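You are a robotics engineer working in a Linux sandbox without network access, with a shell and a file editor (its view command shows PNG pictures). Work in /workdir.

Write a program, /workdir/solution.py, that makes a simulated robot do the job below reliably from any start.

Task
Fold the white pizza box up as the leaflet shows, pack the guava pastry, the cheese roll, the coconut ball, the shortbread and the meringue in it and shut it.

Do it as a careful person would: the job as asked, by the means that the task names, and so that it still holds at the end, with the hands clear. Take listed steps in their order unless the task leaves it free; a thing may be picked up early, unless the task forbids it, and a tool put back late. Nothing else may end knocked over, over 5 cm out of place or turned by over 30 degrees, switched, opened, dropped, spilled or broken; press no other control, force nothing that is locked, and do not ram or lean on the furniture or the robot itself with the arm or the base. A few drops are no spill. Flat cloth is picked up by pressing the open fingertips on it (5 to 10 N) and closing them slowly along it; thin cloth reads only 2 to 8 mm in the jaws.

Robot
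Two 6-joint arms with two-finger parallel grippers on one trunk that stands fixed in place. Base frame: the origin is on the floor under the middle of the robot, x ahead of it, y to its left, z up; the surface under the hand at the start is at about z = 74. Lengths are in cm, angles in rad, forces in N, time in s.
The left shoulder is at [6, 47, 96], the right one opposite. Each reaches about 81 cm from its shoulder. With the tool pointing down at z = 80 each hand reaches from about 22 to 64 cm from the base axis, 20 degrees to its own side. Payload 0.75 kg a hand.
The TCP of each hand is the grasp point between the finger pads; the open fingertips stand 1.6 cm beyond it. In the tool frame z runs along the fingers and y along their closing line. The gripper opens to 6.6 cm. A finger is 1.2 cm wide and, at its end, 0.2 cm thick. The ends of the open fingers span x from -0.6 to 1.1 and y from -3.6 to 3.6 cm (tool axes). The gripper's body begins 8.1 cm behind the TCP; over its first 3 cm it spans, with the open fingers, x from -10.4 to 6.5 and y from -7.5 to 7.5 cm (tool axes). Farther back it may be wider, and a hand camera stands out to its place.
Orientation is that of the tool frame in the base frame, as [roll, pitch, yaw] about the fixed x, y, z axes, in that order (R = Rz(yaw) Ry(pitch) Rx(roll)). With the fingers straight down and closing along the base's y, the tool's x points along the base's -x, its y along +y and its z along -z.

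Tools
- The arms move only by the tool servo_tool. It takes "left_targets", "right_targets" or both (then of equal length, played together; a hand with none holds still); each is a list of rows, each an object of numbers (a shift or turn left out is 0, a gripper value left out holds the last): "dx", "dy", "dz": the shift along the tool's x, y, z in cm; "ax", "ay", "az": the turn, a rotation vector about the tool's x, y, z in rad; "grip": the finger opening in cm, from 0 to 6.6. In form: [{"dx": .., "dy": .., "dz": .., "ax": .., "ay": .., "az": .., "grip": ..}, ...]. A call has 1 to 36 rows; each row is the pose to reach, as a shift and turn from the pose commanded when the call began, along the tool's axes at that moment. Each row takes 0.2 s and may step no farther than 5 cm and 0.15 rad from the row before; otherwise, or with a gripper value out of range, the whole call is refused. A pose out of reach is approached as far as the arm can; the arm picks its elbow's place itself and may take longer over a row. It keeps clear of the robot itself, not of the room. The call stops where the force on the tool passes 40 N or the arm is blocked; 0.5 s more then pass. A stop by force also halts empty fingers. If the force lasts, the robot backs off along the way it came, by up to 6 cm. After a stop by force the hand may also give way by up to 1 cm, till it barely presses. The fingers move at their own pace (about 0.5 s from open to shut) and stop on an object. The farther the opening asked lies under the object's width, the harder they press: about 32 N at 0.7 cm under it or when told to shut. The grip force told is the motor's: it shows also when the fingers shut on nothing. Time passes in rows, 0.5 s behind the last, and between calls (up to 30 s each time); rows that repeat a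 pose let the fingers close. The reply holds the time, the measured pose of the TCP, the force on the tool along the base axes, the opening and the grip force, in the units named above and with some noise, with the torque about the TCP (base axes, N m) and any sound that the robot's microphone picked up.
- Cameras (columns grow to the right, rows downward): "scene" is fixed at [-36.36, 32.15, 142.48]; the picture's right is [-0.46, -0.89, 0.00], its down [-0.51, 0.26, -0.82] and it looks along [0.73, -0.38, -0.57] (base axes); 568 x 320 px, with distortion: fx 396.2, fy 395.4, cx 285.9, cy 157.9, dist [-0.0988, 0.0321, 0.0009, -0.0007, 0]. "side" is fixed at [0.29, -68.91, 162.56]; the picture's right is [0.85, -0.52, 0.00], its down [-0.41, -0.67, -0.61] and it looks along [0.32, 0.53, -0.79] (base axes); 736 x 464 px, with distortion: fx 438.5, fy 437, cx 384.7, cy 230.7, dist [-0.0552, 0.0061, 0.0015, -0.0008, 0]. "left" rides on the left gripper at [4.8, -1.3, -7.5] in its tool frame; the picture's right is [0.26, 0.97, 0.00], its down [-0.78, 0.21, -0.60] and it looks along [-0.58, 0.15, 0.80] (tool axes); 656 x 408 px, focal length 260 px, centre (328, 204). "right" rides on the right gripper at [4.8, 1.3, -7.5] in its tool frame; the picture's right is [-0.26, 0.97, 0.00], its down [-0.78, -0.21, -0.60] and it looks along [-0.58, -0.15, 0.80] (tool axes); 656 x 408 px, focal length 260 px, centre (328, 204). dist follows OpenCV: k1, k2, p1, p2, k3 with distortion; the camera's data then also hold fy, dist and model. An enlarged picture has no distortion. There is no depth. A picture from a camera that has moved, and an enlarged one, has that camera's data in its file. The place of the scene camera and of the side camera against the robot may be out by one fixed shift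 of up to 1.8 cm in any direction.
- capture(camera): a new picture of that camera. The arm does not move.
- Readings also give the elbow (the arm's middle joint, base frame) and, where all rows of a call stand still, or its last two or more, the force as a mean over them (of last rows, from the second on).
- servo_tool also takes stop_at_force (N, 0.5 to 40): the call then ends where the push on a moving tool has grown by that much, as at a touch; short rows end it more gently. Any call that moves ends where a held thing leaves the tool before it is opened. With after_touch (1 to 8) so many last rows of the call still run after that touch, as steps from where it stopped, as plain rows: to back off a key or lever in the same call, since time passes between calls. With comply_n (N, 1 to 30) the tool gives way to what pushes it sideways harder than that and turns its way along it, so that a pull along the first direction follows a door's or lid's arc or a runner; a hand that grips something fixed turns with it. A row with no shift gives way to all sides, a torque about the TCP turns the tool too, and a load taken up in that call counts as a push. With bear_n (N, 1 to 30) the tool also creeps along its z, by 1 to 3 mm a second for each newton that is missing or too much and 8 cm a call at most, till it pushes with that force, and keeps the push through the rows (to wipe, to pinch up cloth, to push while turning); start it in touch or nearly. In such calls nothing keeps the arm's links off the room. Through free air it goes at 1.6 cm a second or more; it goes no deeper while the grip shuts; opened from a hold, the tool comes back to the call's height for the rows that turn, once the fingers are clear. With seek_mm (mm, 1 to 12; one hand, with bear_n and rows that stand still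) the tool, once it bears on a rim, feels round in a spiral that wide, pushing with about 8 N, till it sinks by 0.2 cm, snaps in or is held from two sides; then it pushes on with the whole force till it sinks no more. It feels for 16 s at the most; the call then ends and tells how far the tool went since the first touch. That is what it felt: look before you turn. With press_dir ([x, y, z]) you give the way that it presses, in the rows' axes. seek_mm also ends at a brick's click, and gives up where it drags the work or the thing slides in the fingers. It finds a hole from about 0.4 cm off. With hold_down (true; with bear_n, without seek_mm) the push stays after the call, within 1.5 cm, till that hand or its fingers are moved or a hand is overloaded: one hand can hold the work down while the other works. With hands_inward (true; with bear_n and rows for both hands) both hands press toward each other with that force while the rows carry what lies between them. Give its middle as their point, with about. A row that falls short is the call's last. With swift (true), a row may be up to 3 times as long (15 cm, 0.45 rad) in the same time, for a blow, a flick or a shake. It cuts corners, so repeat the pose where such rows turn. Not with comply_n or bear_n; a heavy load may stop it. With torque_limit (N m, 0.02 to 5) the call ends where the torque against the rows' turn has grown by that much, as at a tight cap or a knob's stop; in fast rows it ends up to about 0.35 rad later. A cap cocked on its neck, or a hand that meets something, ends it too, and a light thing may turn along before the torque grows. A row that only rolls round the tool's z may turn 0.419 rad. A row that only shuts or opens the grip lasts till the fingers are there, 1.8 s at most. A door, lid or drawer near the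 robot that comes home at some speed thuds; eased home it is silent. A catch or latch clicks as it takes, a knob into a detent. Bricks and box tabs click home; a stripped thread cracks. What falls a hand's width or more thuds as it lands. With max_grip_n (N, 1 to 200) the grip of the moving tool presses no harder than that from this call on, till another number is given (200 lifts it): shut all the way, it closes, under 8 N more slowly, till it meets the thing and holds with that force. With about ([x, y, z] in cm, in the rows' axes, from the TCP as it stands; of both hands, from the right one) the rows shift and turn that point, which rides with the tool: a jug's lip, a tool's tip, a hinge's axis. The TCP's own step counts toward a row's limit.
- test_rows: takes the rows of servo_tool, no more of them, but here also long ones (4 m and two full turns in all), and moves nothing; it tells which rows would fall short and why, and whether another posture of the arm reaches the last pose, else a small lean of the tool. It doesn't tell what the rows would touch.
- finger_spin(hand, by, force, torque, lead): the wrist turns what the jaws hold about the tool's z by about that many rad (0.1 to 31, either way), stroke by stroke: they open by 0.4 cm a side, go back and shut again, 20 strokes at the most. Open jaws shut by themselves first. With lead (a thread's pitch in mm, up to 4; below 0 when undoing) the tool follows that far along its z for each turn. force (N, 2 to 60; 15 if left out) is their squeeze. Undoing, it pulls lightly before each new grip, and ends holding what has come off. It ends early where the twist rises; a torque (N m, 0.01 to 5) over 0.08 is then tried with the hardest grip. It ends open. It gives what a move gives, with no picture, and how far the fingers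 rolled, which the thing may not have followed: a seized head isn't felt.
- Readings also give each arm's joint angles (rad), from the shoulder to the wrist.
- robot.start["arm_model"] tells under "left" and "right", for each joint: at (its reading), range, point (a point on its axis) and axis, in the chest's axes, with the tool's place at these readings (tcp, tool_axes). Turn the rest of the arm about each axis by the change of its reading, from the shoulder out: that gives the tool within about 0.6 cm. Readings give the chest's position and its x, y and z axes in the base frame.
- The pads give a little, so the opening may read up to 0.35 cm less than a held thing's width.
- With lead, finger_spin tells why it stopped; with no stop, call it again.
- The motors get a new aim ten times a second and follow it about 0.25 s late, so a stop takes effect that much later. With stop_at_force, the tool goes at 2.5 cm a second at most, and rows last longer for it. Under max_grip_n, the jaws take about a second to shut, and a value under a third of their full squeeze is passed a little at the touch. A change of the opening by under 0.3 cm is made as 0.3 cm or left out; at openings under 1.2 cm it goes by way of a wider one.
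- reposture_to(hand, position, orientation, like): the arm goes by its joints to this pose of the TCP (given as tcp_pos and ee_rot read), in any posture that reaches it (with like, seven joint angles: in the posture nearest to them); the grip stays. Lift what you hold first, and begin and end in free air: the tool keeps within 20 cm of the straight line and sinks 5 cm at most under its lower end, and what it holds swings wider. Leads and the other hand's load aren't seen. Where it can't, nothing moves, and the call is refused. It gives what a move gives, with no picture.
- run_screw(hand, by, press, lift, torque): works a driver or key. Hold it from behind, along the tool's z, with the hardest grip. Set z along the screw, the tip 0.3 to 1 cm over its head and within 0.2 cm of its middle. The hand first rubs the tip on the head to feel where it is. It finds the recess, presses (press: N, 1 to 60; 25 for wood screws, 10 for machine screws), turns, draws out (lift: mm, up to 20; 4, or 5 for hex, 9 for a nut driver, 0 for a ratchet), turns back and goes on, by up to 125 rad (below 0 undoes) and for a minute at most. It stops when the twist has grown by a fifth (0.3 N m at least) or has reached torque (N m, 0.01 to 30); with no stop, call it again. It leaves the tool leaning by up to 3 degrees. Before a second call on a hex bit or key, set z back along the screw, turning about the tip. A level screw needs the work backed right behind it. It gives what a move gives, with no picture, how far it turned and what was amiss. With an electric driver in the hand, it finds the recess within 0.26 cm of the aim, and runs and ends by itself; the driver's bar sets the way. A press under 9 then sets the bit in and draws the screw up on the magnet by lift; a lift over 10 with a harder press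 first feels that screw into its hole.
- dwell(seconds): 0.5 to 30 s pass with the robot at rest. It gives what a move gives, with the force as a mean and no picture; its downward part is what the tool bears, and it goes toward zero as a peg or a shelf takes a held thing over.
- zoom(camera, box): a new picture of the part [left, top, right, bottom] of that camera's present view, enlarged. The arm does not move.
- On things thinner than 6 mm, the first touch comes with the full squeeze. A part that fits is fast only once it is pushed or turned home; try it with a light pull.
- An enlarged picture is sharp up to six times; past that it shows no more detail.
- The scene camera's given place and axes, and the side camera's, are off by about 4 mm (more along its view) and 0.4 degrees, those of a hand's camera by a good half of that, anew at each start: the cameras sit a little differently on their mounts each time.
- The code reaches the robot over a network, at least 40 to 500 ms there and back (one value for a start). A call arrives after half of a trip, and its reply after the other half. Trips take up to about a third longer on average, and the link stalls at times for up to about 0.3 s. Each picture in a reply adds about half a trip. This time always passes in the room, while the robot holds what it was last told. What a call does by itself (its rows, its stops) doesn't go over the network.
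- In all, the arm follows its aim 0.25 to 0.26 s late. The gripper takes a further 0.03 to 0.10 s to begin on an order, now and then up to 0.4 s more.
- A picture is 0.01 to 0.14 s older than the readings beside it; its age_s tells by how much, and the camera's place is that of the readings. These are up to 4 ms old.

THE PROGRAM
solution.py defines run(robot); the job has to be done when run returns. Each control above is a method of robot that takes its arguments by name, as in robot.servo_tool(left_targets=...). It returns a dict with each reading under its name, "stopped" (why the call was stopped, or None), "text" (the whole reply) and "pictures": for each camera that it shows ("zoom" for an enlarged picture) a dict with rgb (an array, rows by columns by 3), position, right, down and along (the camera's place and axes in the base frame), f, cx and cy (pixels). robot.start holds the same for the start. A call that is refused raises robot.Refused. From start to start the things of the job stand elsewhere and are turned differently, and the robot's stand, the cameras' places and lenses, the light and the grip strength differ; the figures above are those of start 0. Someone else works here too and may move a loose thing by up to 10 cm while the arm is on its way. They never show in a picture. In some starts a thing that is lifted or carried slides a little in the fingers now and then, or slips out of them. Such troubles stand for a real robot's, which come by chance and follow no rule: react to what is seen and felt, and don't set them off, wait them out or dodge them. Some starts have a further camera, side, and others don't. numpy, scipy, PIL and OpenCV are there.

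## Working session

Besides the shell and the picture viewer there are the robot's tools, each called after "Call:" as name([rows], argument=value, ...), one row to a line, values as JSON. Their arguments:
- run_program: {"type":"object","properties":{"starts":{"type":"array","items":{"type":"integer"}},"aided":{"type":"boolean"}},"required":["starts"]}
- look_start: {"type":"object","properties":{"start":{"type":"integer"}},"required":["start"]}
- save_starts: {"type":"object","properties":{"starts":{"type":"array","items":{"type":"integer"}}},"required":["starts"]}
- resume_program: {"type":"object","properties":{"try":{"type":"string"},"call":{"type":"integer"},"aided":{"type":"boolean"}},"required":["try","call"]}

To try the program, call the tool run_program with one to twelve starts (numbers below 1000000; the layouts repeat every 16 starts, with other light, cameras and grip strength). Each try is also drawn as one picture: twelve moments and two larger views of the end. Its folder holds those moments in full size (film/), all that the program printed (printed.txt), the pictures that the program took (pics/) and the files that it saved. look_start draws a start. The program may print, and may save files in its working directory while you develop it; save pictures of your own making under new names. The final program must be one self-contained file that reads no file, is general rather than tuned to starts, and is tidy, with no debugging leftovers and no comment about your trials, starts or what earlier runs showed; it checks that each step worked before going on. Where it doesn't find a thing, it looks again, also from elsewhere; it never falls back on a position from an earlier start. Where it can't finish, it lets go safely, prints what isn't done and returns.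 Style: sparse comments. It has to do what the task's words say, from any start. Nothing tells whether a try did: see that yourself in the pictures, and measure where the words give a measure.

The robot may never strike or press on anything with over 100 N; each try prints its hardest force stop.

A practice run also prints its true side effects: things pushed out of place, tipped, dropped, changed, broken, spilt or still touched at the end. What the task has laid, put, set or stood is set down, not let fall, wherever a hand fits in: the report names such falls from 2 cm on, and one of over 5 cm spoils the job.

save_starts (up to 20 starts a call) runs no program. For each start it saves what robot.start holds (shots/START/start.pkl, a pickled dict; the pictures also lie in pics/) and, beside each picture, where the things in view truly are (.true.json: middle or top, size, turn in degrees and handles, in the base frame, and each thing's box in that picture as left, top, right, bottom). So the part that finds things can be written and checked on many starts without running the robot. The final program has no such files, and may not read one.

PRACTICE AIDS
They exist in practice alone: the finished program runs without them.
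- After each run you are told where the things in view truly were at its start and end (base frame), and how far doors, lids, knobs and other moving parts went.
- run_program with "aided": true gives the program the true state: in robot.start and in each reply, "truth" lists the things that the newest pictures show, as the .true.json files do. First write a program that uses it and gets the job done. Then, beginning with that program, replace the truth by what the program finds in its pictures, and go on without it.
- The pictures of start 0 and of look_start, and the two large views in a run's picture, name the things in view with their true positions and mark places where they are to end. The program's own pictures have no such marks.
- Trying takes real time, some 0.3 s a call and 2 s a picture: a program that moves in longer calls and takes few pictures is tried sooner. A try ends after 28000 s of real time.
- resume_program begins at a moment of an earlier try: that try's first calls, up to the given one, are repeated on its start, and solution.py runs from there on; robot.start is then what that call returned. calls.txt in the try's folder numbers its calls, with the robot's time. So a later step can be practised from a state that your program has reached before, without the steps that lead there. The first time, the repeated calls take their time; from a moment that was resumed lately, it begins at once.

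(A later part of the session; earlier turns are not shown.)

```bash
cd /workdir/dev; cat paint.py rig.py scene.py
```

```text
from arm import *

NAMES = list(PANELS)


def cut_edges(name):
    """The sides of a panel's outline that are not creases, as pairs of ends."""
    a = np.array(PANELS[name][3])
    ends = np.stack([a, np.roll(a, -1, 0)], 1)
    creases = [v for n, v in PANELS.items() if v[0] and name in (n, v[0])]
    return ends[[all(abs((e - point) @ way).max() > 0.12 for _, point, way, _ in creases) for e in ends]]


CUTS = {name: cut_edges(name) for name in PANELS}


def in_front(P):
    """The part of a polygon that lies before the camera."""
    if P[:, 2].min() >= 1:
        return P
    out = []
    for a, b in zip(P, np.roll(P, -1, 0)):
        out += [a] * int(a[2] >= 1)
        if (a[2] >= 1) != (b[2] >= 1):
            out.append(a + (b - a) * (1 - a[2]) / (b[2] - a[2]))
    return np.array(out).reshape(-1, 3)


class Canvas:
    """The box as a camera would see it: 2k + 1 where the face of panel k shows, 2k + 2 on its cut edges."""

    def __init__(self, view):
        self.K, self.back = view.K, np.linalg.inv(view.K)
        self.label, self.near = (np.zeros((view.h, view.w), kind) for kind in (np.uint8, np.float32))
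        self.normals = np.zeros((2 * len(PANELS) + 1, 3))

    def copy(self):
        new = copy.copy(self)
        new.label, new.near, new.normals = self.label.copy(), self.near.copy(), self.normals.copy()
        return new

    def add(self, pose, folds, names=NAMES):
        F, to_eye = panel_frames(folds), inv(pose)
        for name in names:
            self.panel(name, to_eye @ F[name])
        return self

    def panel(self, name, T):
        k = 2 * NAMES.index(name) + 1
        eye = -T[:3, 3] @ T[:3, :3]
        half = T[:3, 2] * np.copysign(THICK / 2, eye[2])
        flat = np.array(PANELS[name][3]) @ T[:3, :2].T + T[:3, 3]
        solid = np.vstack([in_front(flat + half), in_front(flat - half)])
        self.normals[k] = half / (THICK / 2)
        if len(solid) < 3:
            return
        uv = (solid / solid[:, 2:]) @ self.K[:2].T
        low = np.maximum(np.floor(uv.min(0)), 0).astype(int)
        high = np.minimum(np.ceil(uv.max(0)) + 1, self.label.shape[::-1]).astype(int)
        if (high <= low).any():
            return
        patch = np.zeros((high - low)[::-1], np.uint8)
        cv2.fillConvexPoly(patch, cv2.convexHull(np.round(8 * (uv - low)).astype(np.int32)), k, shift=3)
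        for a, b in CUTS[name]:
            if (b - a)[0] * (eye[1] - a[1]) < (b - a)[1] * (eye[0] - a[0]):
                A, B = np.array([a, b]) @ T[:3, :2].T + T[:3, 3]
                P = in_front(np.array([A + half, B + half, B - half, A - half]))
                if len(P):
                    cv2.fillConvexPoly(patch, np.round(8 * ((P / P[:, 2:]) @ self.K[:2].T - low)).astype(np.int32), k + 1, shift=3)
        nearest, farthest = 1 / solid[:, 2].min(), 1 / solid[:, 2].max()
        near = np.full(patch.shape, nearest, np.float32)
        if abs(eye[2]) > 0.3:
            a, b, c = half @ self.back / (half @ (T[:3, 3] + half))
            near = np.add.outer(np.float32(b * np.arange(low[1], high[1]) + c), np.float32(a * np.arange(low[0], high[0])))
            np.clip(near, farthest, nearest, out=near)
        box = np.s_[low[1]:high[1], low[0]:high[0]]
        shows = (patch > 0) & (near > self.near[box])
        np.copyto(self.label[box], patch, where=shows)
        np.copyto(self.near[box], near, where=shows)


def balanced(view, blur=1.0):
    """The picture scaled so that the white card reads 1 in each colour."""
    rgb = cv2.GaussianBlur(view.rgb.astype(np.float32), (0, 0), blur)
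    low = rgb.min(2)
    bright = (low > np.percentile(low, 90)) & (low < 250)
    return rgb / np.maximum(np.median(rgb[bright], 0) if bright.sum() > 500 else np.full(3, 255, np.float32), 60)


def ramp(x, low, high):
    return np.clip((x - low) / (high - low), 0, 1)


class Evidence:
    """What a picture says for and against a painted box, by its colours and its sharp edges."""

    def __init__(self, view):
        self.shape = view.hidden.shape
        rgb = balanced(view, 0.8)
        r, g, b = np.moveaxis(rgb, 2, 0)
        shown = 1 - np.float32(view.hidden)
        lit = ramp(rgb.max(2), 0.1, 0.25)
        teal, brown = ramp((g - r) / (g + 0.05), 0.08, 0.2), ramp((r - b) / (r + 0.05), 0.15, 0.3)
        card = ramp(rgb.min(2), 0.25, 0.4) * (1 - teal) * (1 - brown)
        self.face = np.float32(shown * (0.3 * card - lit * np.maximum(teal, 0.5 * brown)))
        self.cut = np.float32(shown * lit * (2 * brown - teal))
        dx, dy = (np.int16(cv2.Sobel(np.log(r + 0.15), cv2.CV_32F, *k) * 350) for k in ((1, 0), (0, 1)))
        beside = cv2.dilate(card, np.ones((5, 5), np.uint8)) * shown
        edge = np.float32((cv2.Canny(dx, dy, 45, 70, L2gradient=True) > 0) * ramp(np.hypot(dx, dy, dtype=float), 45, 200) * beside)
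        self.spots = np.flatnonzero(edge > 0.05)
        self.weights = edge.ravel()[self.spots]
        self.shown = np.float32(shown * cv2.dilate(lit, np.ones((3, 3), np.uint8)))
        self.lack = self.shown * (1 - np.minimum(1, 2.5 * spread(edge)))

    def weigh(self, canvas):
        """A score, the share of the painted edges that the picture bears out, and the panels that it doesn't."""
        label, n = canvas.label, canvas.normals
        sharp = 0.25 * ramp(1 - n @ n.T, 0.1, 0.7)
        sharp[::2] = sharp[:, ::2] = 0.5
        sharp[0, 1::2] = sharp[1::2, 0] = 1
        sharp[0, ::2] = sharp[::2, 0] = 0.25
        border = np.zeros(self.shape, np.uint8)
        border[:-1, :-1] = (label[:-1, :-1] != label[1:, :-1]) | (label[:-1, :-1] != label[:-1, 1:])
        at, flat = np.flatnonzero(border.view(bool)), label.ravel()
        pair = np.array([flat[at], np.where(flat[at + 1] != flat[at], flat[at + 1], flat[at + self.shape[1]])])
        lack, due = (sharp[pair[0], pair[1]] * m.ravel()[at] for m in (self.lack, self.shown))
        met = np.minimum(1, spread(np.float32(border)).ravel()[self.spots])
        faces = label & 1
        area = cv2.sumElems(cv2.copyTo(self.face, faces))[0] + cv2.sumElems(cv2.copyTo(self.cut, label * (1 - faces)))[0]
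        score = self.weights @ (met - 0.5 * (1 - met) * faces.ravel()[self.spots]) - lack.sum() + 0.1 * area
        excess = np.bincount((pair.ravel() + 1) // 2, np.tile(lack - 0.35 * due, 2), len(NAMES) + 1)[2:]
        return score, 1 - lack.sum() / max(1.0, due.sum()), [NAMES[i + 1] for i in np.argsort(-excess) if excess[i] > 12]


def spread(edges):
    return cv2.GaussianBlur(edges, (7, 7), 1.5) * 3.8
from paint import *
import re
import time

FOLDS = [n for n in PANELS if n != 'base']
CAL = {'right': slice(0, 15), 'left': slice(15, 30)}
BOX, FOLD = slice(30, 33), slice(33, 33 + len(FOLDS))


def sample(img, uv):
    uv = uv.astype(np.float32)
    return cv2.remap(img, uv[..., 0], uv[..., 1], cv2.INTER_LINEAR, borderMode=cv2.BORDER_REPLICATE)


def finger_edges(opening):
    rows = []
    a, b = np.array([0.8, opening / 2 + 0.015, 1.6]), np.array([-0.21, opening / 2 + 0.015, 1.6])
    for s in (1, -1):
        for p, d, u in ((a, b - a, np.linspace(0.25, 0.75, 6)),
                        (b, [-1.747, 0.471, -5], np.linspace(0.08, 0.85, 14)),
                        (a + [0, 0.15, 0], [0.989, 2.234, -5], np.linspace(0.08, 0.6, 12))):
            rows.append(np.c_[p + np.outer(u, d), np.tile(d, (len(u), 1))] * [1, s, 1, 1, s, 1])
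    return np.vstack(rows)


def finger_mask(view, mount, opening, loaded=False):
    mask = np.zeros((view.h, view.w), np.uint8)
    if loaded:
        uv = view.project(mount, [(x, y * opening / 2, z) for x in (-3, 3.6) for y in (-1, 1) for z in (-0.8, 2)])
        cv2.fillConvexPoly(mask, cv2.convexHull(uv.astype(np.int32)), 1)
    for s in (1, -1):
        pts = [(x, s * (opening / 2 + y), z) for z, xs, ys in
               ((1.6, (-0.21, 0.8), (0, 0.2)), (-3.0, (-1.85, 1.75), (0.4, 2.3)),
                (-5.0, (-2.7, 2.5), (0.6, 3.1)), (-7.5, (-2.7, 2.0), (0.6, 3.1)))
               for x in xs for y in ys]
        uv = np.clip(view.project(mount, pts), -3000, 3000)
        cv2.fillConvexPoly(mask, cv2.convexHull(uv.astype(np.int32)), 1)
    return cv2.dilate(mask, np.ones((7, 7), np.uint8))


class Edges:
    """Edge strengths of a picture along given normals."""

    def __init__(self, view):
        rgb = cv2.GaussianBlur(view.rgb.astype(np.float32), (0, 0), 0.7)
        white = rgb.min(2)
        top = np.percentile(white, 98)
        self.view = view
        self.white = (white / top).astype(np.float32)
        dark = (rgb.max(2) < 0.3 * top).astype(np.uint8)
        dark = cv2.morphologyEx(dark, cv2.MORPH_OPEN, np.ones((7, 7), np.uint8))
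        self.hidden = np.float32(view.hidden | cv2.dilate(dark, np.ones((3, 3), np.uint8)))

    def profile(self, uv, n, kind, reach):
        s = np.arange(-reach - 2, reach + 2.01, 0.5)
        pts = uv[:, None] + s[None, :, None] * n[:, None]
        w = sample(self.white, pts)
        inner, outer = w[:, 2:-6], w[:, 6:-2]
        g = (inner - outer) / np.maximum(np.maximum(inner, outer), 0.4)
        g = np.where(kind[:, None] == 0, g, abs(g) * 2)
        seen = (sample(self.hidden, pts[:, 4:-4]) < 0.1) & self.view.inside(pts[:, 4:-4])
        return s[4:-4], np.where(seen & (w[:, :-8] > 0.3), np.minimum(g, 0.35) + 0.05 * g, 0)

    def match(self, uv, n, kind, reach):
        s, g = self.profile(uv, n, kind, reach)
        k = np.clip((g * np.exp(-0.5 * (s / reach) ** 2)).argmax(1), 1, len(s) - 2)
        r = np.arange(len(k))
        wide = sample(self.white, uv[:, None] + (s[k][:, None] + np.arange(-2.5, 2.6, 0.5))[..., None] * n[:, None])
        slope = wide[:, :-1] - wide[:, 1:]
        slope = np.maximum(slope * np.sign(slope[:, 3:7].sum(1))[:, None], 0) ** 2 + 1e-9
        off = s[k] + slope @ np.arange(-2.25, 2.3, 0.5) / slope.sum(1)
        return off, g[r, k] > 0.08


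class Rig:
    def __init__(self, robot):
        self.robot = robot
        self.arms = {s: Arm(s, robot.start) for s in CAL}
        self.x = np.zeros(FOLD.stop)
        arm = [0.02, 0.01, 0.01, 0.06, 0.06, 0.06] + [0.2] * 3 + [0.004] * 3
        self.P = np.diag(np.square(arm + [0.01, 0.01, 0.3] + arm + [1.0, 1.0, 0.3] + [1.5, 1.5, 0.05] + [0.1] * len(FOLDS)))
        self.reply = robot.start
        self.load = None
        self.clicks = 0
        self.mounted = set()

    def box(self, x=None):
        bx, by, turn = (self.x if x is None else x)[BOX]
        return frame(rv([0, 0, turn]), [bx, by, TABLE])

    @property
    def folds(self):
        return dict(zip(FOLDS, self.x[FOLD]))

    def expect(self, name, angle, spread):
        i = FOLD.start + FOLDS.index(name)
        self.x[i] = angle
        self.P[i, :] = self.P[:, i] = 0
        self.P[i, i] = spread ** 2

    def loosen(self, shift, turn):
        self.P[BOX, BOX] += np.diag([shift, shift, turn]) ** 2

    def store(self, x, P):
        self.x, self.P = x, (P + P.T) / 2
        for s, arm in self.arms.items():
            arm.cal = x[CAL[s]]

    def eye(self, view, x):
        return inv(self.box(x)) @ self.arms[view.side].camera(x[CAL[view.side]], view.q)

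    def camera(self, view):
        return self.box() @ self.eye(view, self.x)

    def shot(self, side):
        view, arm = View(self.robot.capture(camera=side)['pictures'][side]), self.arms[side]
        if side not in self.mounted and arm.opening > 6 and self.fit_mount(side, view):
            self.mounted.add(side)
        return self.label(side, view)

    def label(self, side, view):
        arm = self.arms[side]
        view.side, view.q = side, arm.q.copy()
        view.hidden = finger_mask(view, nudge(MOUNT[side], arm.cal[6:12]), arm.opening, self.load == side)
        view.edges, view.evidence = Edges(view), Evidence(view)
        return view

    def fit_mount(self, side, view):
        arm, part = self.arms[side], slice(CAL[side].start + 6, CAL[side].start + 12)
        E = finger_edges(arm.opening)
        value = cv2.GaussianBlur(view.rgb.astype(np.float32).max(2), (0, 0), 0.6)
        d, prior = self.x[part].copy(), np.linalg.inv(self.P[part, part])
        for reach in (16, 8, 4, 3):
            def pixels(d, pts=E[:, :3]):
                return view.project(nudge(MOUNT[side], d), pts)
            uv = pixels(d)
            t = pixels(d, E[:, :3] + 0.01 * E[:, 3:]) - uv
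            n = np.c_[t[:, 1], -t[:, 0]] / np.linalg.norm(t, axis=1)[:, None]
            core = np.repeat(pixels(d, [[0, s * (arm.opening / 2 + 0.5), -1] for s in (1, -1)]), len(E) // 2, 0)
            n *= np.sign(((uv - core) * n).sum(1))[:, None]
            s = np.arange(-reach - 1, reach + 1.01, 0.25)
            p = sample(value, uv[:, None] + s[None, :, None] * n[:, None])
            g = np.where(p[:, :-8] < 110, p[:, 8:] - p[:, :-8], 0)
            ok = (g.max(1) > 30) & view.inside(uv)
            target = uv + s[4:-4][g.argmax(1)][:, None] * n
            for _ in range(3):
                e = ((pixels(d) - target) * n).sum(1)
                J = np.stack([((pixels(d + h) - pixels(d)) * n).sum(1) / 1e-4 for h in 1e-4 * np.eye(6)], 1)
                scale = max(0.6, reach / 5)
                w = ok / (scale ** 2 + e ** 2) * 0.3
                H = J.T @ (J * w[:, None]) + prior
                d = d - np.linalg.solve(H, J.T @ (w * e) + prior @ (d - self.x[part]))
        if (ok & (abs(e) < 1)).sum() < 30:
            return False
        self.x[part] = d
        self.P[part, part] = np.linalg.inv(H) + np.diag([0.03] * 3 + [0.0] * 3) ** 2
        self.store(self.x, self.P)
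        return True

    def fit(self, views, guess, P, reaches):
        """Fit the box to pictures, from a guess; gives the new state, its covariance and how well it matches."""
        k, eyes = 6 * len(views), [self.eye(v, self.x) for v in views]
        m = k + len(FOLDS)

        def offsets(x):
            return np.concatenate([gap(e, self.eye(v, x)) for e, v in zip(eyes, views)])

        def unpack(y, i):
            return nudge(eyes[i], y[6 * i:6 * i + 6]), dict(zip(FOLDS, guess[FOLD] + y[k:]))

        G = np.zeros((m, len(self.x)))
        G[k:, FOLD] = np.eye(len(FOLDS))
        for i in np.r_[CAL[views[0].side], BOX]:
            G[:k, i] = offsets(self.x + 1e-5 * (np.arange(len(self.x)) == i)) / 1e-5
        S = G @ P @ G.T + np.diag(([0.04] * 3 + [0.0015] * 3) * len(views) + [0.3] * len(FOLDS)) ** 2
        prior, y = np.linalg.inv(S), np.r_[offsets(guess), np.zeros(len(FOLDS))]
        free = [j for j in range(k, m) if S[j, j] > 0.5]

        def measure(i, view, reach):
            index, local, uv, n, kind = visible_edges(view, *unpack(y, i))
            if len(index) < 10:
                return np.zeros((0, m + 2))
            off, found = view.edges.match(uv, n, kind, reach)

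            def misfit(y):
                pose, folds = unpack(y, i)
                return ((view.project(pose, place_samples(panel_frames(folds), index, local)) - uv) * n).sum(1) - off

            e, J = misfit(y), np.zeros((len(uv), m))
            for j in [*range(6 * i, 6 * i + 6), *free]:
                J[:, j] = (misfit(y + 1e-4 * np.eye(m)[j]) - e) / 1e-4
            return np.c_[e, found * np.where(kind == 0, 0.3, 0.15), J]

        for reach in reaches:
            rows = np.vstack([measure(i, view, reach) for i, view in enumerate(views)])
            if not len(rows):
                return None
            e, trust, J = rows[:, 0], rows[:, 1], rows[:, 2:]
            scale, step = max(0.7, reach / 4), np.zeros(m)
            for _ in range(5):
                w = trust / (1 + ((e + J @ step) / scale) ** 2) ** 2 / scale ** 2
                H = J.T @ (J * w[:, None]) + prior
                step = -np.linalg.solve(H, J.T @ (w * e) + prior @ y)
            y, e = y + step, e + J @ step
        gain, surprise, folds = P @ G.T @ prior, y @ prior @ y, unpack(y, 0)[1]
        poses = [unpack(y, i)[0] for i in range(len(views))]
        scores, shares, missing = zip(*(v.evidence.weigh(Canvas(v).add(pose, folds)) for v, pose in zip(views, poses)))
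        return dict(x=np.r_[self.x[:FOLD.start], guess[FOLD]] + gain @ y, P=P - gain @ (S - np.linalg.inv(H)) @ gain.T, before=P,
                    score=sum(scores) - 3 * surprise, share=np.mean(shares), missing=sum(missing, []), surprise=surprise,
                    count=((trust > 0) & (abs(e) < 1.5)).sum(), poses=poses, folds=folds)

    def plan(self, arm, path, speed=2.5, spin=0.11):
        """Rows of joint angles, opening and push through (pose, opening[, push]) points."""
        rows, q, last, grip, push = [], arm.aim, arm.pose(arm.aim), arm.grip, arm.push
        for T, opening, *more in path:
            d = gap(last, T)
            load = more[0] if more else np.zeros(6)
            opening = grip if opening is None else opening
            n = max(1, int(np.ceil(max(np.linalg.norm(d[:3]) / speed, np.linalg.norm(d[3:]) / spin,
                                       np.linalg.norm((load - push)[:3]) / 7) - 0.01)))
            u0 = 0.0
            for end in np.arange(1, n + 1) / n:
                while u0 < end:
                    u = end
                    ahead, miss = arm.solve(nudge(last, d * u), q)
                    parts = np.ceil(abs(ahead - q).max() / (1.6 * spin))
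                    if parts > 1:
                        u = u0 + (end - u0) / parts
                        ahead, miss = arm.solve(nudge(last, d * u), q)
                    if miss > 0.1 or not arm.allows(ahead) or len(rows) > 400:
                        raise OutOfReach(f'{arm.side} hand: {T[:3, 3].round(1)}')
                    q, u0 = ahead, u
                    rows.append((q, grip + (opening - grip) * u, push + (load - push) * u))
            last, grip, push = T, opening, load
        return rows

    def targets(self, arm, rows):
        """Rows for the robot, each joint led by its friction band and by the push wanted."""
        out, before = [], np.eye(4)
        for q, grip, push in rows:
            lead = arm.lead(q, push)
            arm.way = np.clip(arm.way + (q + lead - arm.aim - arm.led) / np.radians(0.15), -1, 1)
            T = arm.chain(q + lead + arm.bias + arm.band * arm.way)[0]
            arm.aim, arm.grip, arm.push, arm.led = q, grip, push, lead
            step = gap(before, inv(arm.sent) @ T)
            before = nudge(before, step / max(1.0, np.linalg.norm(step[:3]) / 4.9, np.linalg.norm(step[3:]) / 0.147))
            out.append(dict(zip(('dx', 'dy', 'dz', 'ax', 'ay', 'az', 'grip'), map(float, [*gap(np.eye(4), before), np.clip(grip, 0, 6.6)]))))
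        return out + out[-1:], arm.sent @ before

    def send(self, plans, onward=True, **options):
        """Play joint rows. A stop relaxes both arms; if card merely slid out of the jaws, they go on."""
        first, total = 0, max(len(p) for p in plans.values())
        while first < total:
            holds = {s: [(a.aim, a.grip, a.push)] * 2 for s, a in self.arms.items() if s not in plans and a.push.any()}
            calls = {s: self.targets(self.arms[s], [rows[min(k, len(rows) - 1)] for k in range(first, min(first + 34, total))])
                     for s, rows in plans.items()}
            self.reply = self.robot.servo_tool(**{s + '_targets': c[0] for s, c in calls.items()}, **options)
            self.clicks += self.reply['text'].count('click')
            for side, arm in self.arms.items():
                arm.read(self.reply)
                arm.sent = calls[side][1] if side in calls else arm.sent
            if not self.reply['stopped'] and 'out of reach' not in self.reply['text']:
                first += 34
                continue
            for side in self.arms if self.reply['stopped'] else plans:
                self.arms[side].settle()
            slid = re.search(r'row (\d+) .*held thing left', self.reply['text'])
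            if slid and holds:
                self.send(holds)
            if not (slid and onward):
                return False
            first = max(first + 1, min(first + int(slid[1]), first + 34, total - 2))
        return True

    def move(self, side, path, speed=2.5, spin=0.11, **options):
        return self.send({side: self.plan(self.arms[side], path, speed, spin)}, **options)

    def route(self, side, poses, opening=None, straight=True):
        """Straight lines or the joints' own arcs through free air, the wrist turning within its range."""
        arm = self.arms[side]
        path, q = [], arm.aim
        for T in poses:
            goal = arm.posture(T)
            if goal is None:
                raise OutOfReach(f'{side} hand: {T[:3, 3].round(1)}')
            p0 = arm.pose(q)[:3, 3]
            n = int(abs(goal - q)[3:].max() / 0.5 if straight else abs(goal - q).max() / 0.1) + 1
            for u in np.arange(1, n + 1) / n:
                P = arm.pose(q + u * (goal - q))
                path.append((frame(P[:3, :3], p0 + u * (T[:3, 3] - p0)) if straight else P, opening))
            q = goal
        return path

    def travel(self, side, poses, opening=None, speed=3.8):
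        arm = self.arms[side]
        try:
            rows = self.plan(arm, self.route(side, poses, opening), speed, 0.125)
        except OutOfReach:
            rows = self.plan(arm, self.route(side, poses, opening, False), speed, 0.125)
        ok = self.send({side: rows})
        if ok:
            self.learn(side)
        return ok

    def learn(self, side):
        """In free air, what is left between aim and reading is the servo's own error."""
        arm = self.arms[side]
        for j in range(6):
            h = np.array([1.0, arm.way[j]])
            P = arm.doubt[j] + np.diag(np.radians([0.08, 0.02]) ** 2)
            gain = P @ h / (h @ P @ h + np.radians(0.12) ** 2)
            arm.bias[j], arm.band[j] = [arm.bias[j], arm.band[j]] + gain * (arm.aim[j] - arm.q[j])
            arm.doubt[j] = P - np.outer(gain, h @ P)
        arm.band = np.clip(arm.band, 0.001, 0.02)

    def error(self, side):
        arm = self.arms[side]
        return gap(arm.pose(arm.aim), arm.pose())


class OutOfReach(Exception):
    pass
from rig import *

CELL = 0.5
GRID = np.stack(np.meshgrid(np.arange(5, 90, CELL), np.arange(-100, 60, CELL), indexing='ij'), -1)


def cells(P):
    ij = np.clip(((P[..., :2] - GRID[0, 0]) / CELL).round().astype(int), 0, np.array(GRID.shape[:2]) - 1)
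    return ij[..., 0], ij[..., 1]


def surfaces(view):
    """Masks of white card and of the bare teal table."""
    r, g, b = np.moveaxis(balanced(view), 2, 0)
    low, high = np.minimum(np.minimum(r, g), b), np.maximum(np.maximum(r, g), b)
    return (low > 0.55) & (low > 0.82 * high), (g > 0.17) & (r < 0.89 * g) & (b < 1.16 * g) & (b > 0.75 * g)


def on_table(view, pose, masks, z=TABLE):
    """Picture masks laid out on the table's grid."""
    P = np.dstack([GRID, np.full(GRID.shape[:2], z)])
    uv = view.project(pose, P)
    seen = view.inside(uv) & ((P - pose[:3, 3]) @ pose[:3, 2] > 3)
    return [seen & (sample(m.astype(np.float32), uv) > 0.5) for m in masks]


def locate(rig, view, folds, turns):
    """Best place and turn for the box's outline in one picture."""
    pose, box = rig.camera(view), rig.box()
    white, _ = surfaces(view)
    free = view.hidden == 0
    white, free = on_table(view, pose, [white & free, free])
    vote = np.pad(np.where(white, 1.0, -1.0) * free, 100).astype(np.float32)
    F, eye, best = panel_frames(folds), pose[:3, 3], (-np.inf,)
    for turn in turns:
        shape = np.zeros((201, 201), np.uint8)
        for name, (_, _, _, poly) in PANELS.items():
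            P = apply(box @ frame(rv(UP * turn)) @ F[name], np.c_[poly, np.zeros(len(poly))])
            P = eye + (P - eye) * ((eye[2] - TABLE) / np.maximum(eye[2] - P[:, 2:], 3))
            cv2.fillPoly(shape, [np.round((P - box[:3, 3])[:, 1::-1] / CELL + 100).astype(np.int32)], 1)
        outer, inner = (cv2.morphologyEx(shape, op, np.ones((7, 7), np.uint8)) for op in (cv2.MORPH_DILATE, cv2.MORPH_ERODE))
        weight = (0.3 * shape + 2.0 * shape - inner - outer).astype(np.float32)
        score = cv2.matchTemplate(vote, weight, cv2.TM_CCORR) * (GRID[..., 0] < 60)
        i = np.unravel_index(score.argmax(), score.shape)
        best = max(best, (score[i] * CELL ** 2, *GRID[i], rig.x[BOX][2] + turn))
    return np.array(best[1:])
```

```bash
cd /workdir/dev; cat hands.py
```

```text
from scene import *

WIDE = 6.6
PLATFORM = (18.6, 92.5)
STEEP = 2.8
BODY = np.array([(x, y, z) for x, y in ((-4.0, 7.5), (-4.0, -7.5), (3.0, 7.5), (3.0, -7.5), (6.0, 2.5), (6.0, -2.5))
                 for z in (-9.7, -12.7)] + [(x, y, -20.0) for x in (-3.5, 3.5) for y in (-3.5, 3.5)]
                + [(-10.7, y, z) for y in (-2.4, 2.4) for z in (-11.5, -16.0)])
FLANKS = np.vstack([BODY] + [(x, s * y, z) for x in (-2, 2) for s in (1, -1) for y, z in ((5.0, -3.5), (6.3, -6.6))])


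def shell(*spans):
    P = np.stack(np.meshgrid(*(np.linspace(a, b, int((b - a) / 1.2) + 2) for a, b in spans)), -1).reshape(-1, 3)
    return P[((P == P.min(0)) | (P == P.max(0))).any(1)]


HULL = np.vstack([shell((-4.3, 2.7), (-7.5, 7.5), (-12.7, -9.7)), shell((3.4, 6.2), (-2.7, 2.7), (-11.5, -8.7)),
                  shell((-10.7, -4.3), (-2.4, 2.4), (-16.2, -11.4)), shell((-3.8, 3.8), (-3.5, 3.5), (-25, -12.7))])
FINGER = np.array([(x * (0.5 - 0.28 * z), y * (0.2 - 0.44 * z) - (1 - y) * 0.094 * z, z) for z in np.arange(-9, 0.1, 1.0)
                   for x in (-1, -0.5, 0, 0.5, 1) for y in (0, 0.5, 1)]).clip([-2.6, 0, -10], [2.1, 3, 0])


def fingers(opening, beyond=0.0):
    P = FINGER[FINGER[:, 2] <= -beyond] + [0, opening / 2, 0]
    return np.vstack([P, P * [1, -1, 1]])


def leeway(folds, T, opening, beyond=3.0):
    """Room between the box or the table and a hand posed in the box's frame; the fingers' ends don't count."""
    P = apply(T, np.vstack([HULL, fingers(opening, beyond)]))
    room = [P[:len(HULL), 2].min() - 2.5]
    for name, F in list(panel_frames(folds).items())[1:]:
        n, d = PRISMS[name]
        room.append((apply(inv(F), P) @ n.T - d).max(1).min() - 0.4)
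    return min(room)


class Unfinished(Exception):
    pass


def upright(yaw=0.0, lean=0.0, toward=90.0):
    """Hand pointing down, turned by yaw; its top leans toward a compass direction (degrees)."""
    way = np.array([np.cos(np.radians(toward)), np.sin(np.radians(toward)), 0])
    return rv(np.cross(UP, way) * np.radians(lean)) @ rv(UP * np.radians(yaw)) @ DOWN


PARK = {'right': frame(upright(0), (30, -48, 102)), 'left': frame(upright(-50), (31, 27, 100))}


def raised(T, by):
    return frame(p=by * UP) @ T


def box_at(place):
    return frame(rv(UP * place[2]), [*place[:2], TABLE])


def off_platform(T):
    P = apply(T, BODY)
    return bool(((P[:, 0] > PLATFORM[0]) | (P[:, 2] > PLATFORM[1])).all())


class Hands(Rig):
    """Moving about over the table and keeping track of the box."""

    def __init__(self, robot):
        super().__init__(robot)
        self.learnt = set()
        self.fixed = {n for n in FOLDS if 'ear' not in n}
        self.tall = np.zeros(GRID.shape[:2])

    def note(self, tag, side='right'):
        pass

    def reaches(self, side, T):
        P = apply(T, FLANKS)
        tall = self.tall[cells(P)]
        return off_platform(T) and ((tall == 0) | (P[:, 2] - TABLE > tall)).all() and self.arms[side].posture(T) is not None

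    def above(self, side, T, by):
        """A pose raised by this much, or as far as the arm reaches."""
        return next((P for P in (raised(T, k) for k in np.arange(by, 0, -1.5))
                     if self.arms[side].slack(P) > 1 and self.arms[side].posture(P) is not None), T)

    def hop(self, side, T, opening=None, height=8.0):
        """Go to a pose by way of a height that clears the box's walls."""
        arm = self.arms[side]
        now = arm.pose(arm.aim)
        far = np.linalg.norm(gap(now, T) * [1, 1, 0, 4, 4, 4]) > 1.5
        before, after = ([self.above(side, P, TABLE + height - P[2, 3])] if far and P[2, 3] < TABLE + height - 1.2 else [] for P in (now, T))
        for _ in range(3):
            if self.travel(side, before + after + [T], opening):
                return
            self.move(side, [(self.above(side, arm.pose(arm.aim), 4), None)])
            before = []
        raise Unfinished(f'the {side} hand is blocked')

    def park(self, side):
        self.hop(side, PARK[side], WIDE, 20)

    def use(self, side):
        """Get the other hand out of the way."""
        other = 'left' if side == 'right' else 'right'
        if np.linalg.norm(self.arms[other].pose()[:3, 3] - PARK[other][:3, 3]) > 5:
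            self.park(other)

    def rivals(self, guesses=({},), places=None):
        """States to fit from: each set of changed folds at each place of the box."""
        out = []
        for guess in guesses:
            for place in [self.x[BOX]] if places is None else places:
                x, P = self.x.copy(), self.P.copy()
                x[BOX.stop - len(place):BOX.stop] = place
                for name, angle in guess.items():
                    i = FOLD.start + FOLDS.index(name)
                    P[i, :] = P[:, i] = 0
                    x[i], P[i, i] = angle, 36
                out.append((x, P))
        return out

    def contest(self, views, states, reaches):
        return max(filter(None, (self.fit(views, *s, reaches) for s in states)), key=lambda f: f['score'], default=None)

    def scan(self, views, best, name):
        """Try one fold at every angle. Gives the better fit, and whether the pictures tell that fold."""
        angles, moving, totals = np.arange(-28 if 'ear' in name else -4, 101, 4), family(name), 0
        for view, pose in zip(views, best['poses']):
            still = Canvas(view).add(pose, best['folds'], [n for n in PANELS if n not in moving])
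            totals += np.array([view.evidence.weigh(still.copy().add(pose, {**best['folds'], name: a}, moving))[0]
                                for a in (best['folds'][name], *angles)])
        if totals.max() > totals[0] + 15:
            i, x, P = FOLD.start + FOLDS.index(name), best['x'].copy(), best['before'].copy()
            x[i], P[i, :], P[:, i] = angles[totals[1:].argmax()], 0, 0
            P[i, i] = 9
            best = max(best, self.fit(views, x, P, (6, 4, 3)) or best, key=lambda f: f['score'])
        return best, totals[1:][abs(angles - best['folds'][name]) > 13].max() < totals.max() - 15

    def best_fit(self, views, states, tested=(), least=30):
        """Keep the best fit if it is good and tells the tested folds; panels that aren't found are tried at other folds."""
        best, told = self.contest(views, states, (24, 16, 10, 6, 4, 3)), True
        if best and best['count'] > least and best['share'] > 0.4:
            for name in tested:
                best, clear = self.scan(views, best, name)
                told &= clear
            for name in dict.fromkeys(n for m in best['missing'][:2] for n in (m, PANELS[m][0])):
                if name not in {'base', *self.fixed, *tested} and set(family(name)) & set(best['missing']):
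                    best = self.scan(views, best, name)[0]
        self.seen = (views[-1], best)
        if best and told and best['count'] > least and best['share'] > (0.55 if self.load else 0.66) and best['surprise'] < 30:
            self.store(best['x'], best['P'])
            return True
        return False

    def fix(self, folds):
        for name, angle in folds.items():
            self.expect(name, angle, 0.5)
        self.fixed |= set(folds)

    def fit_among(self, places, views, guesses, tested, least):
        """Settle the box's place first, and then its folds."""
        rough = self.contest(views[:1], self.rivals([guesses[len(guesses) // 2]], places), (40, 24, 16, 10, 6, 4, 3))
        return bool(rough) and self.best_fit(views, self.rivals(guesses, [rough['x'][:BOX.stop]]), tested, least)

    def search(self, views, guesses=({},), tested=(), turn=45, moved=True):
        """Find the box anywhere in a picture."""
        x, P = self.x.copy(), self.P.copy()
        place = locate(self, views[0], {**self.folds, **guesses[len(guesses) // 2]}, np.radians(np.arange(-turn, turn + 1, 3)))
        steps = [(0, 0, 0), (2, 0, 0.08), (-2, 0, -0.08), (0, 3, -0.08), (0, -3, 0.08), (2, -3, -0.12), (-2, 3, 0.12)]
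        if moved:
            self.x[BOX] = place
            self.P[BOX, :] = self.P[:, BOX] = 0
            self.loosen(3, 0.1)
        if self.fit_among(place + steps, views, guesses, tested, 80):
            return True
        self.store(x, P)
        return False

    def overview(self, guesses=({},)):
        """Look for the box from high up, from several places if need be."""
        if self.arms['left'].pose()[1, 3] < 12 and self.arms['left'].opening > 6:
            self.park('left')
        for x, y, yaw in ((30, -28, 0), (36, -18, 0), (32, -42, 0), (38, -30, 90), (26, -15, 0)):
            self.hop('right', frame(upright(yaw), (x, y, TABLE + 29)), WIDE, 29)
            if self.search([self.shot('right')], guesses):
                return
        raise Unfinished('the box is not to be seen')

    def glance(self, views, guesses=({},), drift=1.0, tested=()):
        """Update the box's place from pictures; guesses are rival sets of changed folds."""
        self.loosen(drift, 0.03 * drift)
        self.P[FOLD, FOLD] += np.diag([2.0 * (abs(a) > 2 and n not in self.fixed) for n, a in self.folds.items()])
        places = [np.r_[apply(self.box(), step)[:2], self.x[BOX][2]] for step in ((2, 0, 0), (-2, 0, 0), (0, 2, 0), (0, -2, 0))]
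        return (self.best_fit(views, self.rivals(guesses), tested) or self.fit_among(places, views, guesses, tested, 30)
                or self.search(views, guesses, tested, 21))

    def see(self, guesses=({},), drift=1.0):
        if self.glance([self.shot('right')], guesses, drift):
            return True
        self.overview(guesses)
        return False

    def facing(self, point, yaw, height=19.0):
        """A stand from which the right hand's camera looks obliquely at a point of the box."""
        way = rv(UP * np.radians(yaw))[:, 0]
        return self.box() @ frame(upright(yaw, 10, yaw + 180), np.array([*point, height]) - 7 * way)

    def inspect(self, stands, guesses, tested=(), least=1, height=8.0):
        """Look from one stand after another, until the pictures together tell the tested folds."""
        views = []
        for T in stands:
            if self.reaches('right', T):
                self.hop('right', T, WIDE, height)
                views.append(self.shot('right'))
                if len(views) >= least and self.glance(views, guesses, 1.3, tested):
                    return
        if not (views and self.glance(views, guesses, 0.1)):
            self.overview(guesses)

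    def stand_over(self, pose_of, height=8.0):
        """Bring the right hand to a pose given in terms of the box, until a look confirms its place."""
        for attempt in range(5):
            T = pose_of()
            self.hop('right', T, WIDE, height)
            close = self.see()
            if np.linalg.norm(gap(T, pose_of())[:3]) < 1.5 and (close or attempt):
                return None if close else self.hop('right', pose_of(), WIDE, height)
        raise Unfinished('the box does not stay in its place')

    def survey(self):
        """Find the box, learn the right arm's errors on it and map the free part of the table."""
        self.x[BOX] = 38, -25, 0
        self.overview()
        middle, views = np.array([np.clip(self.x[BOX][0], 36, 41), np.clip(self.x[BOX][1], -32, -22), TABLE]), []
        for offset, yaw, lean, toward in (((0, -8, 22), 0, 15, 180), ((2, -14, 17), 90, 0, 0), ((-6, 2, 11), 90, 25, -20),
                                          ((4, 14, 16), -90, 15, 150), ((-2, 6, 10), 0, 0, 0)):
            self.hop('right', frame(upright(yaw, lean, toward), middle + offset), WIDE)
            self.see(drift=0.02)
            views.append(self.seen[0])
            self.note('survey')
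        self.map_table(views)

    def map_table(self, views):
        free = np.zeros(GRID.shape[:2], np.uint8)
        for view in views:
            free |= on_table(view, self.camera(view), [surfaces(view)[1] & (view.hidden == 0)])[0]
        rows = free[:, (GRID[0, :, 1] > -70) & (GRID[0, :, 1] < 0)].sum(1) > 12
        self.table_edge = GRID[rows.argmax(), 0, 0]
        free[GRID[..., 0] < self.table_edge + 2] = 1
        for poly in self.outline(self.x[BOX]):
            cv2.fillPoly(free, [np.round((poly - GRID[0, 0])[:, ::-1] / CELL).astype(np.int32)], 1)
        free = cv2.morphologyEx(free, cv2.MORPH_CLOSE, np.ones((5, 5), np.uint8))
        count, label, stats, _ = cv2.connectedComponentsWithStats(1 - free)
        blocked = (stats[:, cv2.CC_STAT_AREA] * CELL ** 2 > 120)[label] & (label > 0)
        self.room = cv2.distanceTransform((~blocked).astype(np.uint8), cv2.DIST_L2, 5) * CELL
        P = apply(inv(self.box()), np.dstack([GRID, self.room]))
        leaflet = cv2.dilate((blocked & (P[..., 0] > 15) & (P[..., 1] < 21) & (GRID[..., 1] > -70)).astype(np.uint8), np.ones((3, 3), np.uint8))
        self.tall = np.minimum(cv2.distanceTransform(leaflet, cv2.DIST_L2, 5) * CELL * STEEP, 28)

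    def outline(self, place):
        F, B = panel_frames(self.folds), box_at(place)
        return [apply(B @ F[n], np.c_[v[3], np.zeros(len(v[3]))])[:, :2] for n, v in PANELS.items()]

    def clearance(self, places):
        """Free table round the parts of the box that lie low, at each of these places."""
        P = place_samples(panel_frames(self.folds), S_PANEL, S_POINT)
        P = P[P[:, 2] < 1.5][::3]
        c, s = np.cos(places[:, 2:]), np.sin(places[:, 2:])
        return self.room[cells(places[:, None, :2] + np.dstack([c * P[:, 0] - s * P[:, 1], s * P[:, 0] + c * P[:, 1]]))].min(1)

    def let_go(self, side='right', opening=WIDE, by=6.5):
        arm = self.arms[side]
        T = arm.pose(arm.aim)
        self.move(side, [(T, opening), (raised(T, 0.5), opening), (raised(T, by), opening)])
        self.learn(side)

    def back_off(self, side, by, opening=None):
        """Draw a hand back along its fingers, as far as the arm allows."""
        arm = self.arms[side]
        T = arm.pose(arm.aim)
        way = [P for P in (T @ frame(p=[0, 0, -k]) for k in np.arange(0, by + 0.1, 1.0)) if arm.posture(P) is not None]
        if way:
            self.move(side, [(way[0], opening), (way[-1], opening)])

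    def make_room(self, want, suits, margin=2.5):
        """Unless the hands reach all that they need to, bring the box to the nearest free place where they do."""
        def fits(place):
            return suits(box_at(place))

        for _ in range(4):
            if fits(self.x[BOX]):
                return True
            turns = np.radians([-8, -4, 0, 4, 8]) if max(self.folds['side+'], self.folds['side-']) > 55 else self.x[BOX][2:]
            steps = np.stack(np.meshgrid(np.arange(-7, 7.1, 0.5), np.arange(-12, 12.1, 1.5), turns), -1).reshape(-1, 3)
            places = steps + [*want, 0]
            room = self.clearance(places)
            cost = np.linalg.norm(steps * [1, 0.4, 12], axis=1) + 2.5 * np.maximum(0, margin - room)
            order = [i for i in cost.argsort() if room[i] > 0.4 and places[i, 0] > self.table_edge + 7][:400]
            place = next((p for p in places[order] if fits(p) and fits(p - [0.5, 0, 0]) and fits(p + [0.5, -0.7, 0])), None)
            if place is None:
                return False
            self.shift_box(place)
        return fits(self.x[BOX])

    def handle(self, names, place):
        """A raised side, and a pose on it, by which the box can be taken to a place."""
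        holds = [(n, frame(upright(90), (11.15 if n == 'side+' else -11.15, y, 2.3))) for n in names for y in (-3, 4) if self.folds[n] > 55]
        return next(((n, H) for n, H in holds if all(self.reaches('right', raised(B @ H, k)) for B in (self.box(), box_at(place)) for k in (0, 5.5))), None)

    def carry_box(self, name, hold, place):
        """Pinch a side, which also sets it upright, and take the box to a place."""
        above = frame(p=(np.sign(hold[0, 3]) * 3 * np.cos(np.radians(self.folds[name])), 0, 5.5)) @ hold
        self.stand_over(lambda: self.box() @ above)
        A, B = self.box() @ hold, self.box() @ hold if place is None else box_at(place) @ hold
        self.move('right', [(raised(self.box() @ above, -4), WIDE), (A, 4), (A, 2), (A, 1), (A, 0), (A, 0), (raised(A, 0.15), 0)], 2, max_grip_n=200)
        self.move('right', [(raised(B, 0.15), 0)], 1.5, 0.06)
        self.move('right', [(B, 1), (B, 2.5), (B, 4), (raised(B, 5.5), WIDE)])
        self.learn('right')
        self.x[BOX] = self.x[BOX] if place is None else place
        self.note('carried box')
        self.see([{} if name in self.fixed else {name: max(self.folds[name], 81)}], 1.3)

    def shift_box(self, place):
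        """Carry the box by a raised side, or drag it under the fingertips while it is flat."""
        handle = self.handle(('side+', 'side-'), place)
        if handle:
            return self.carry_box(*handle, place)
        place = np.r_[place[:2], self.x[BOX][2]]
        H = frame(upright(0), (3, 0, THICK))
        self.stand_over(lambda: raised(self.box() @ H, 7))
        A, B = self.box() @ H, box_at(place) @ H
        way = (B - A)[:3, 3] / (np.linalg.norm((B - A)[:3, 3]) + 1e-6)
        down = np.r_[-12 * UP, 0, 0, 0]
        pull = down + np.r_[5 * way, 0, 0, 0]
        self.move('right', [(raised(A, 0.5), WIDE), (A, WIDE, down), (A, WIDE, pull), (B, WIDE, pull), (B, WIDE, down)], 1.5)
        self.let_go()
        self.x[BOX] = place
        self.note('dragged')
        self.see(drift=1.3)
```

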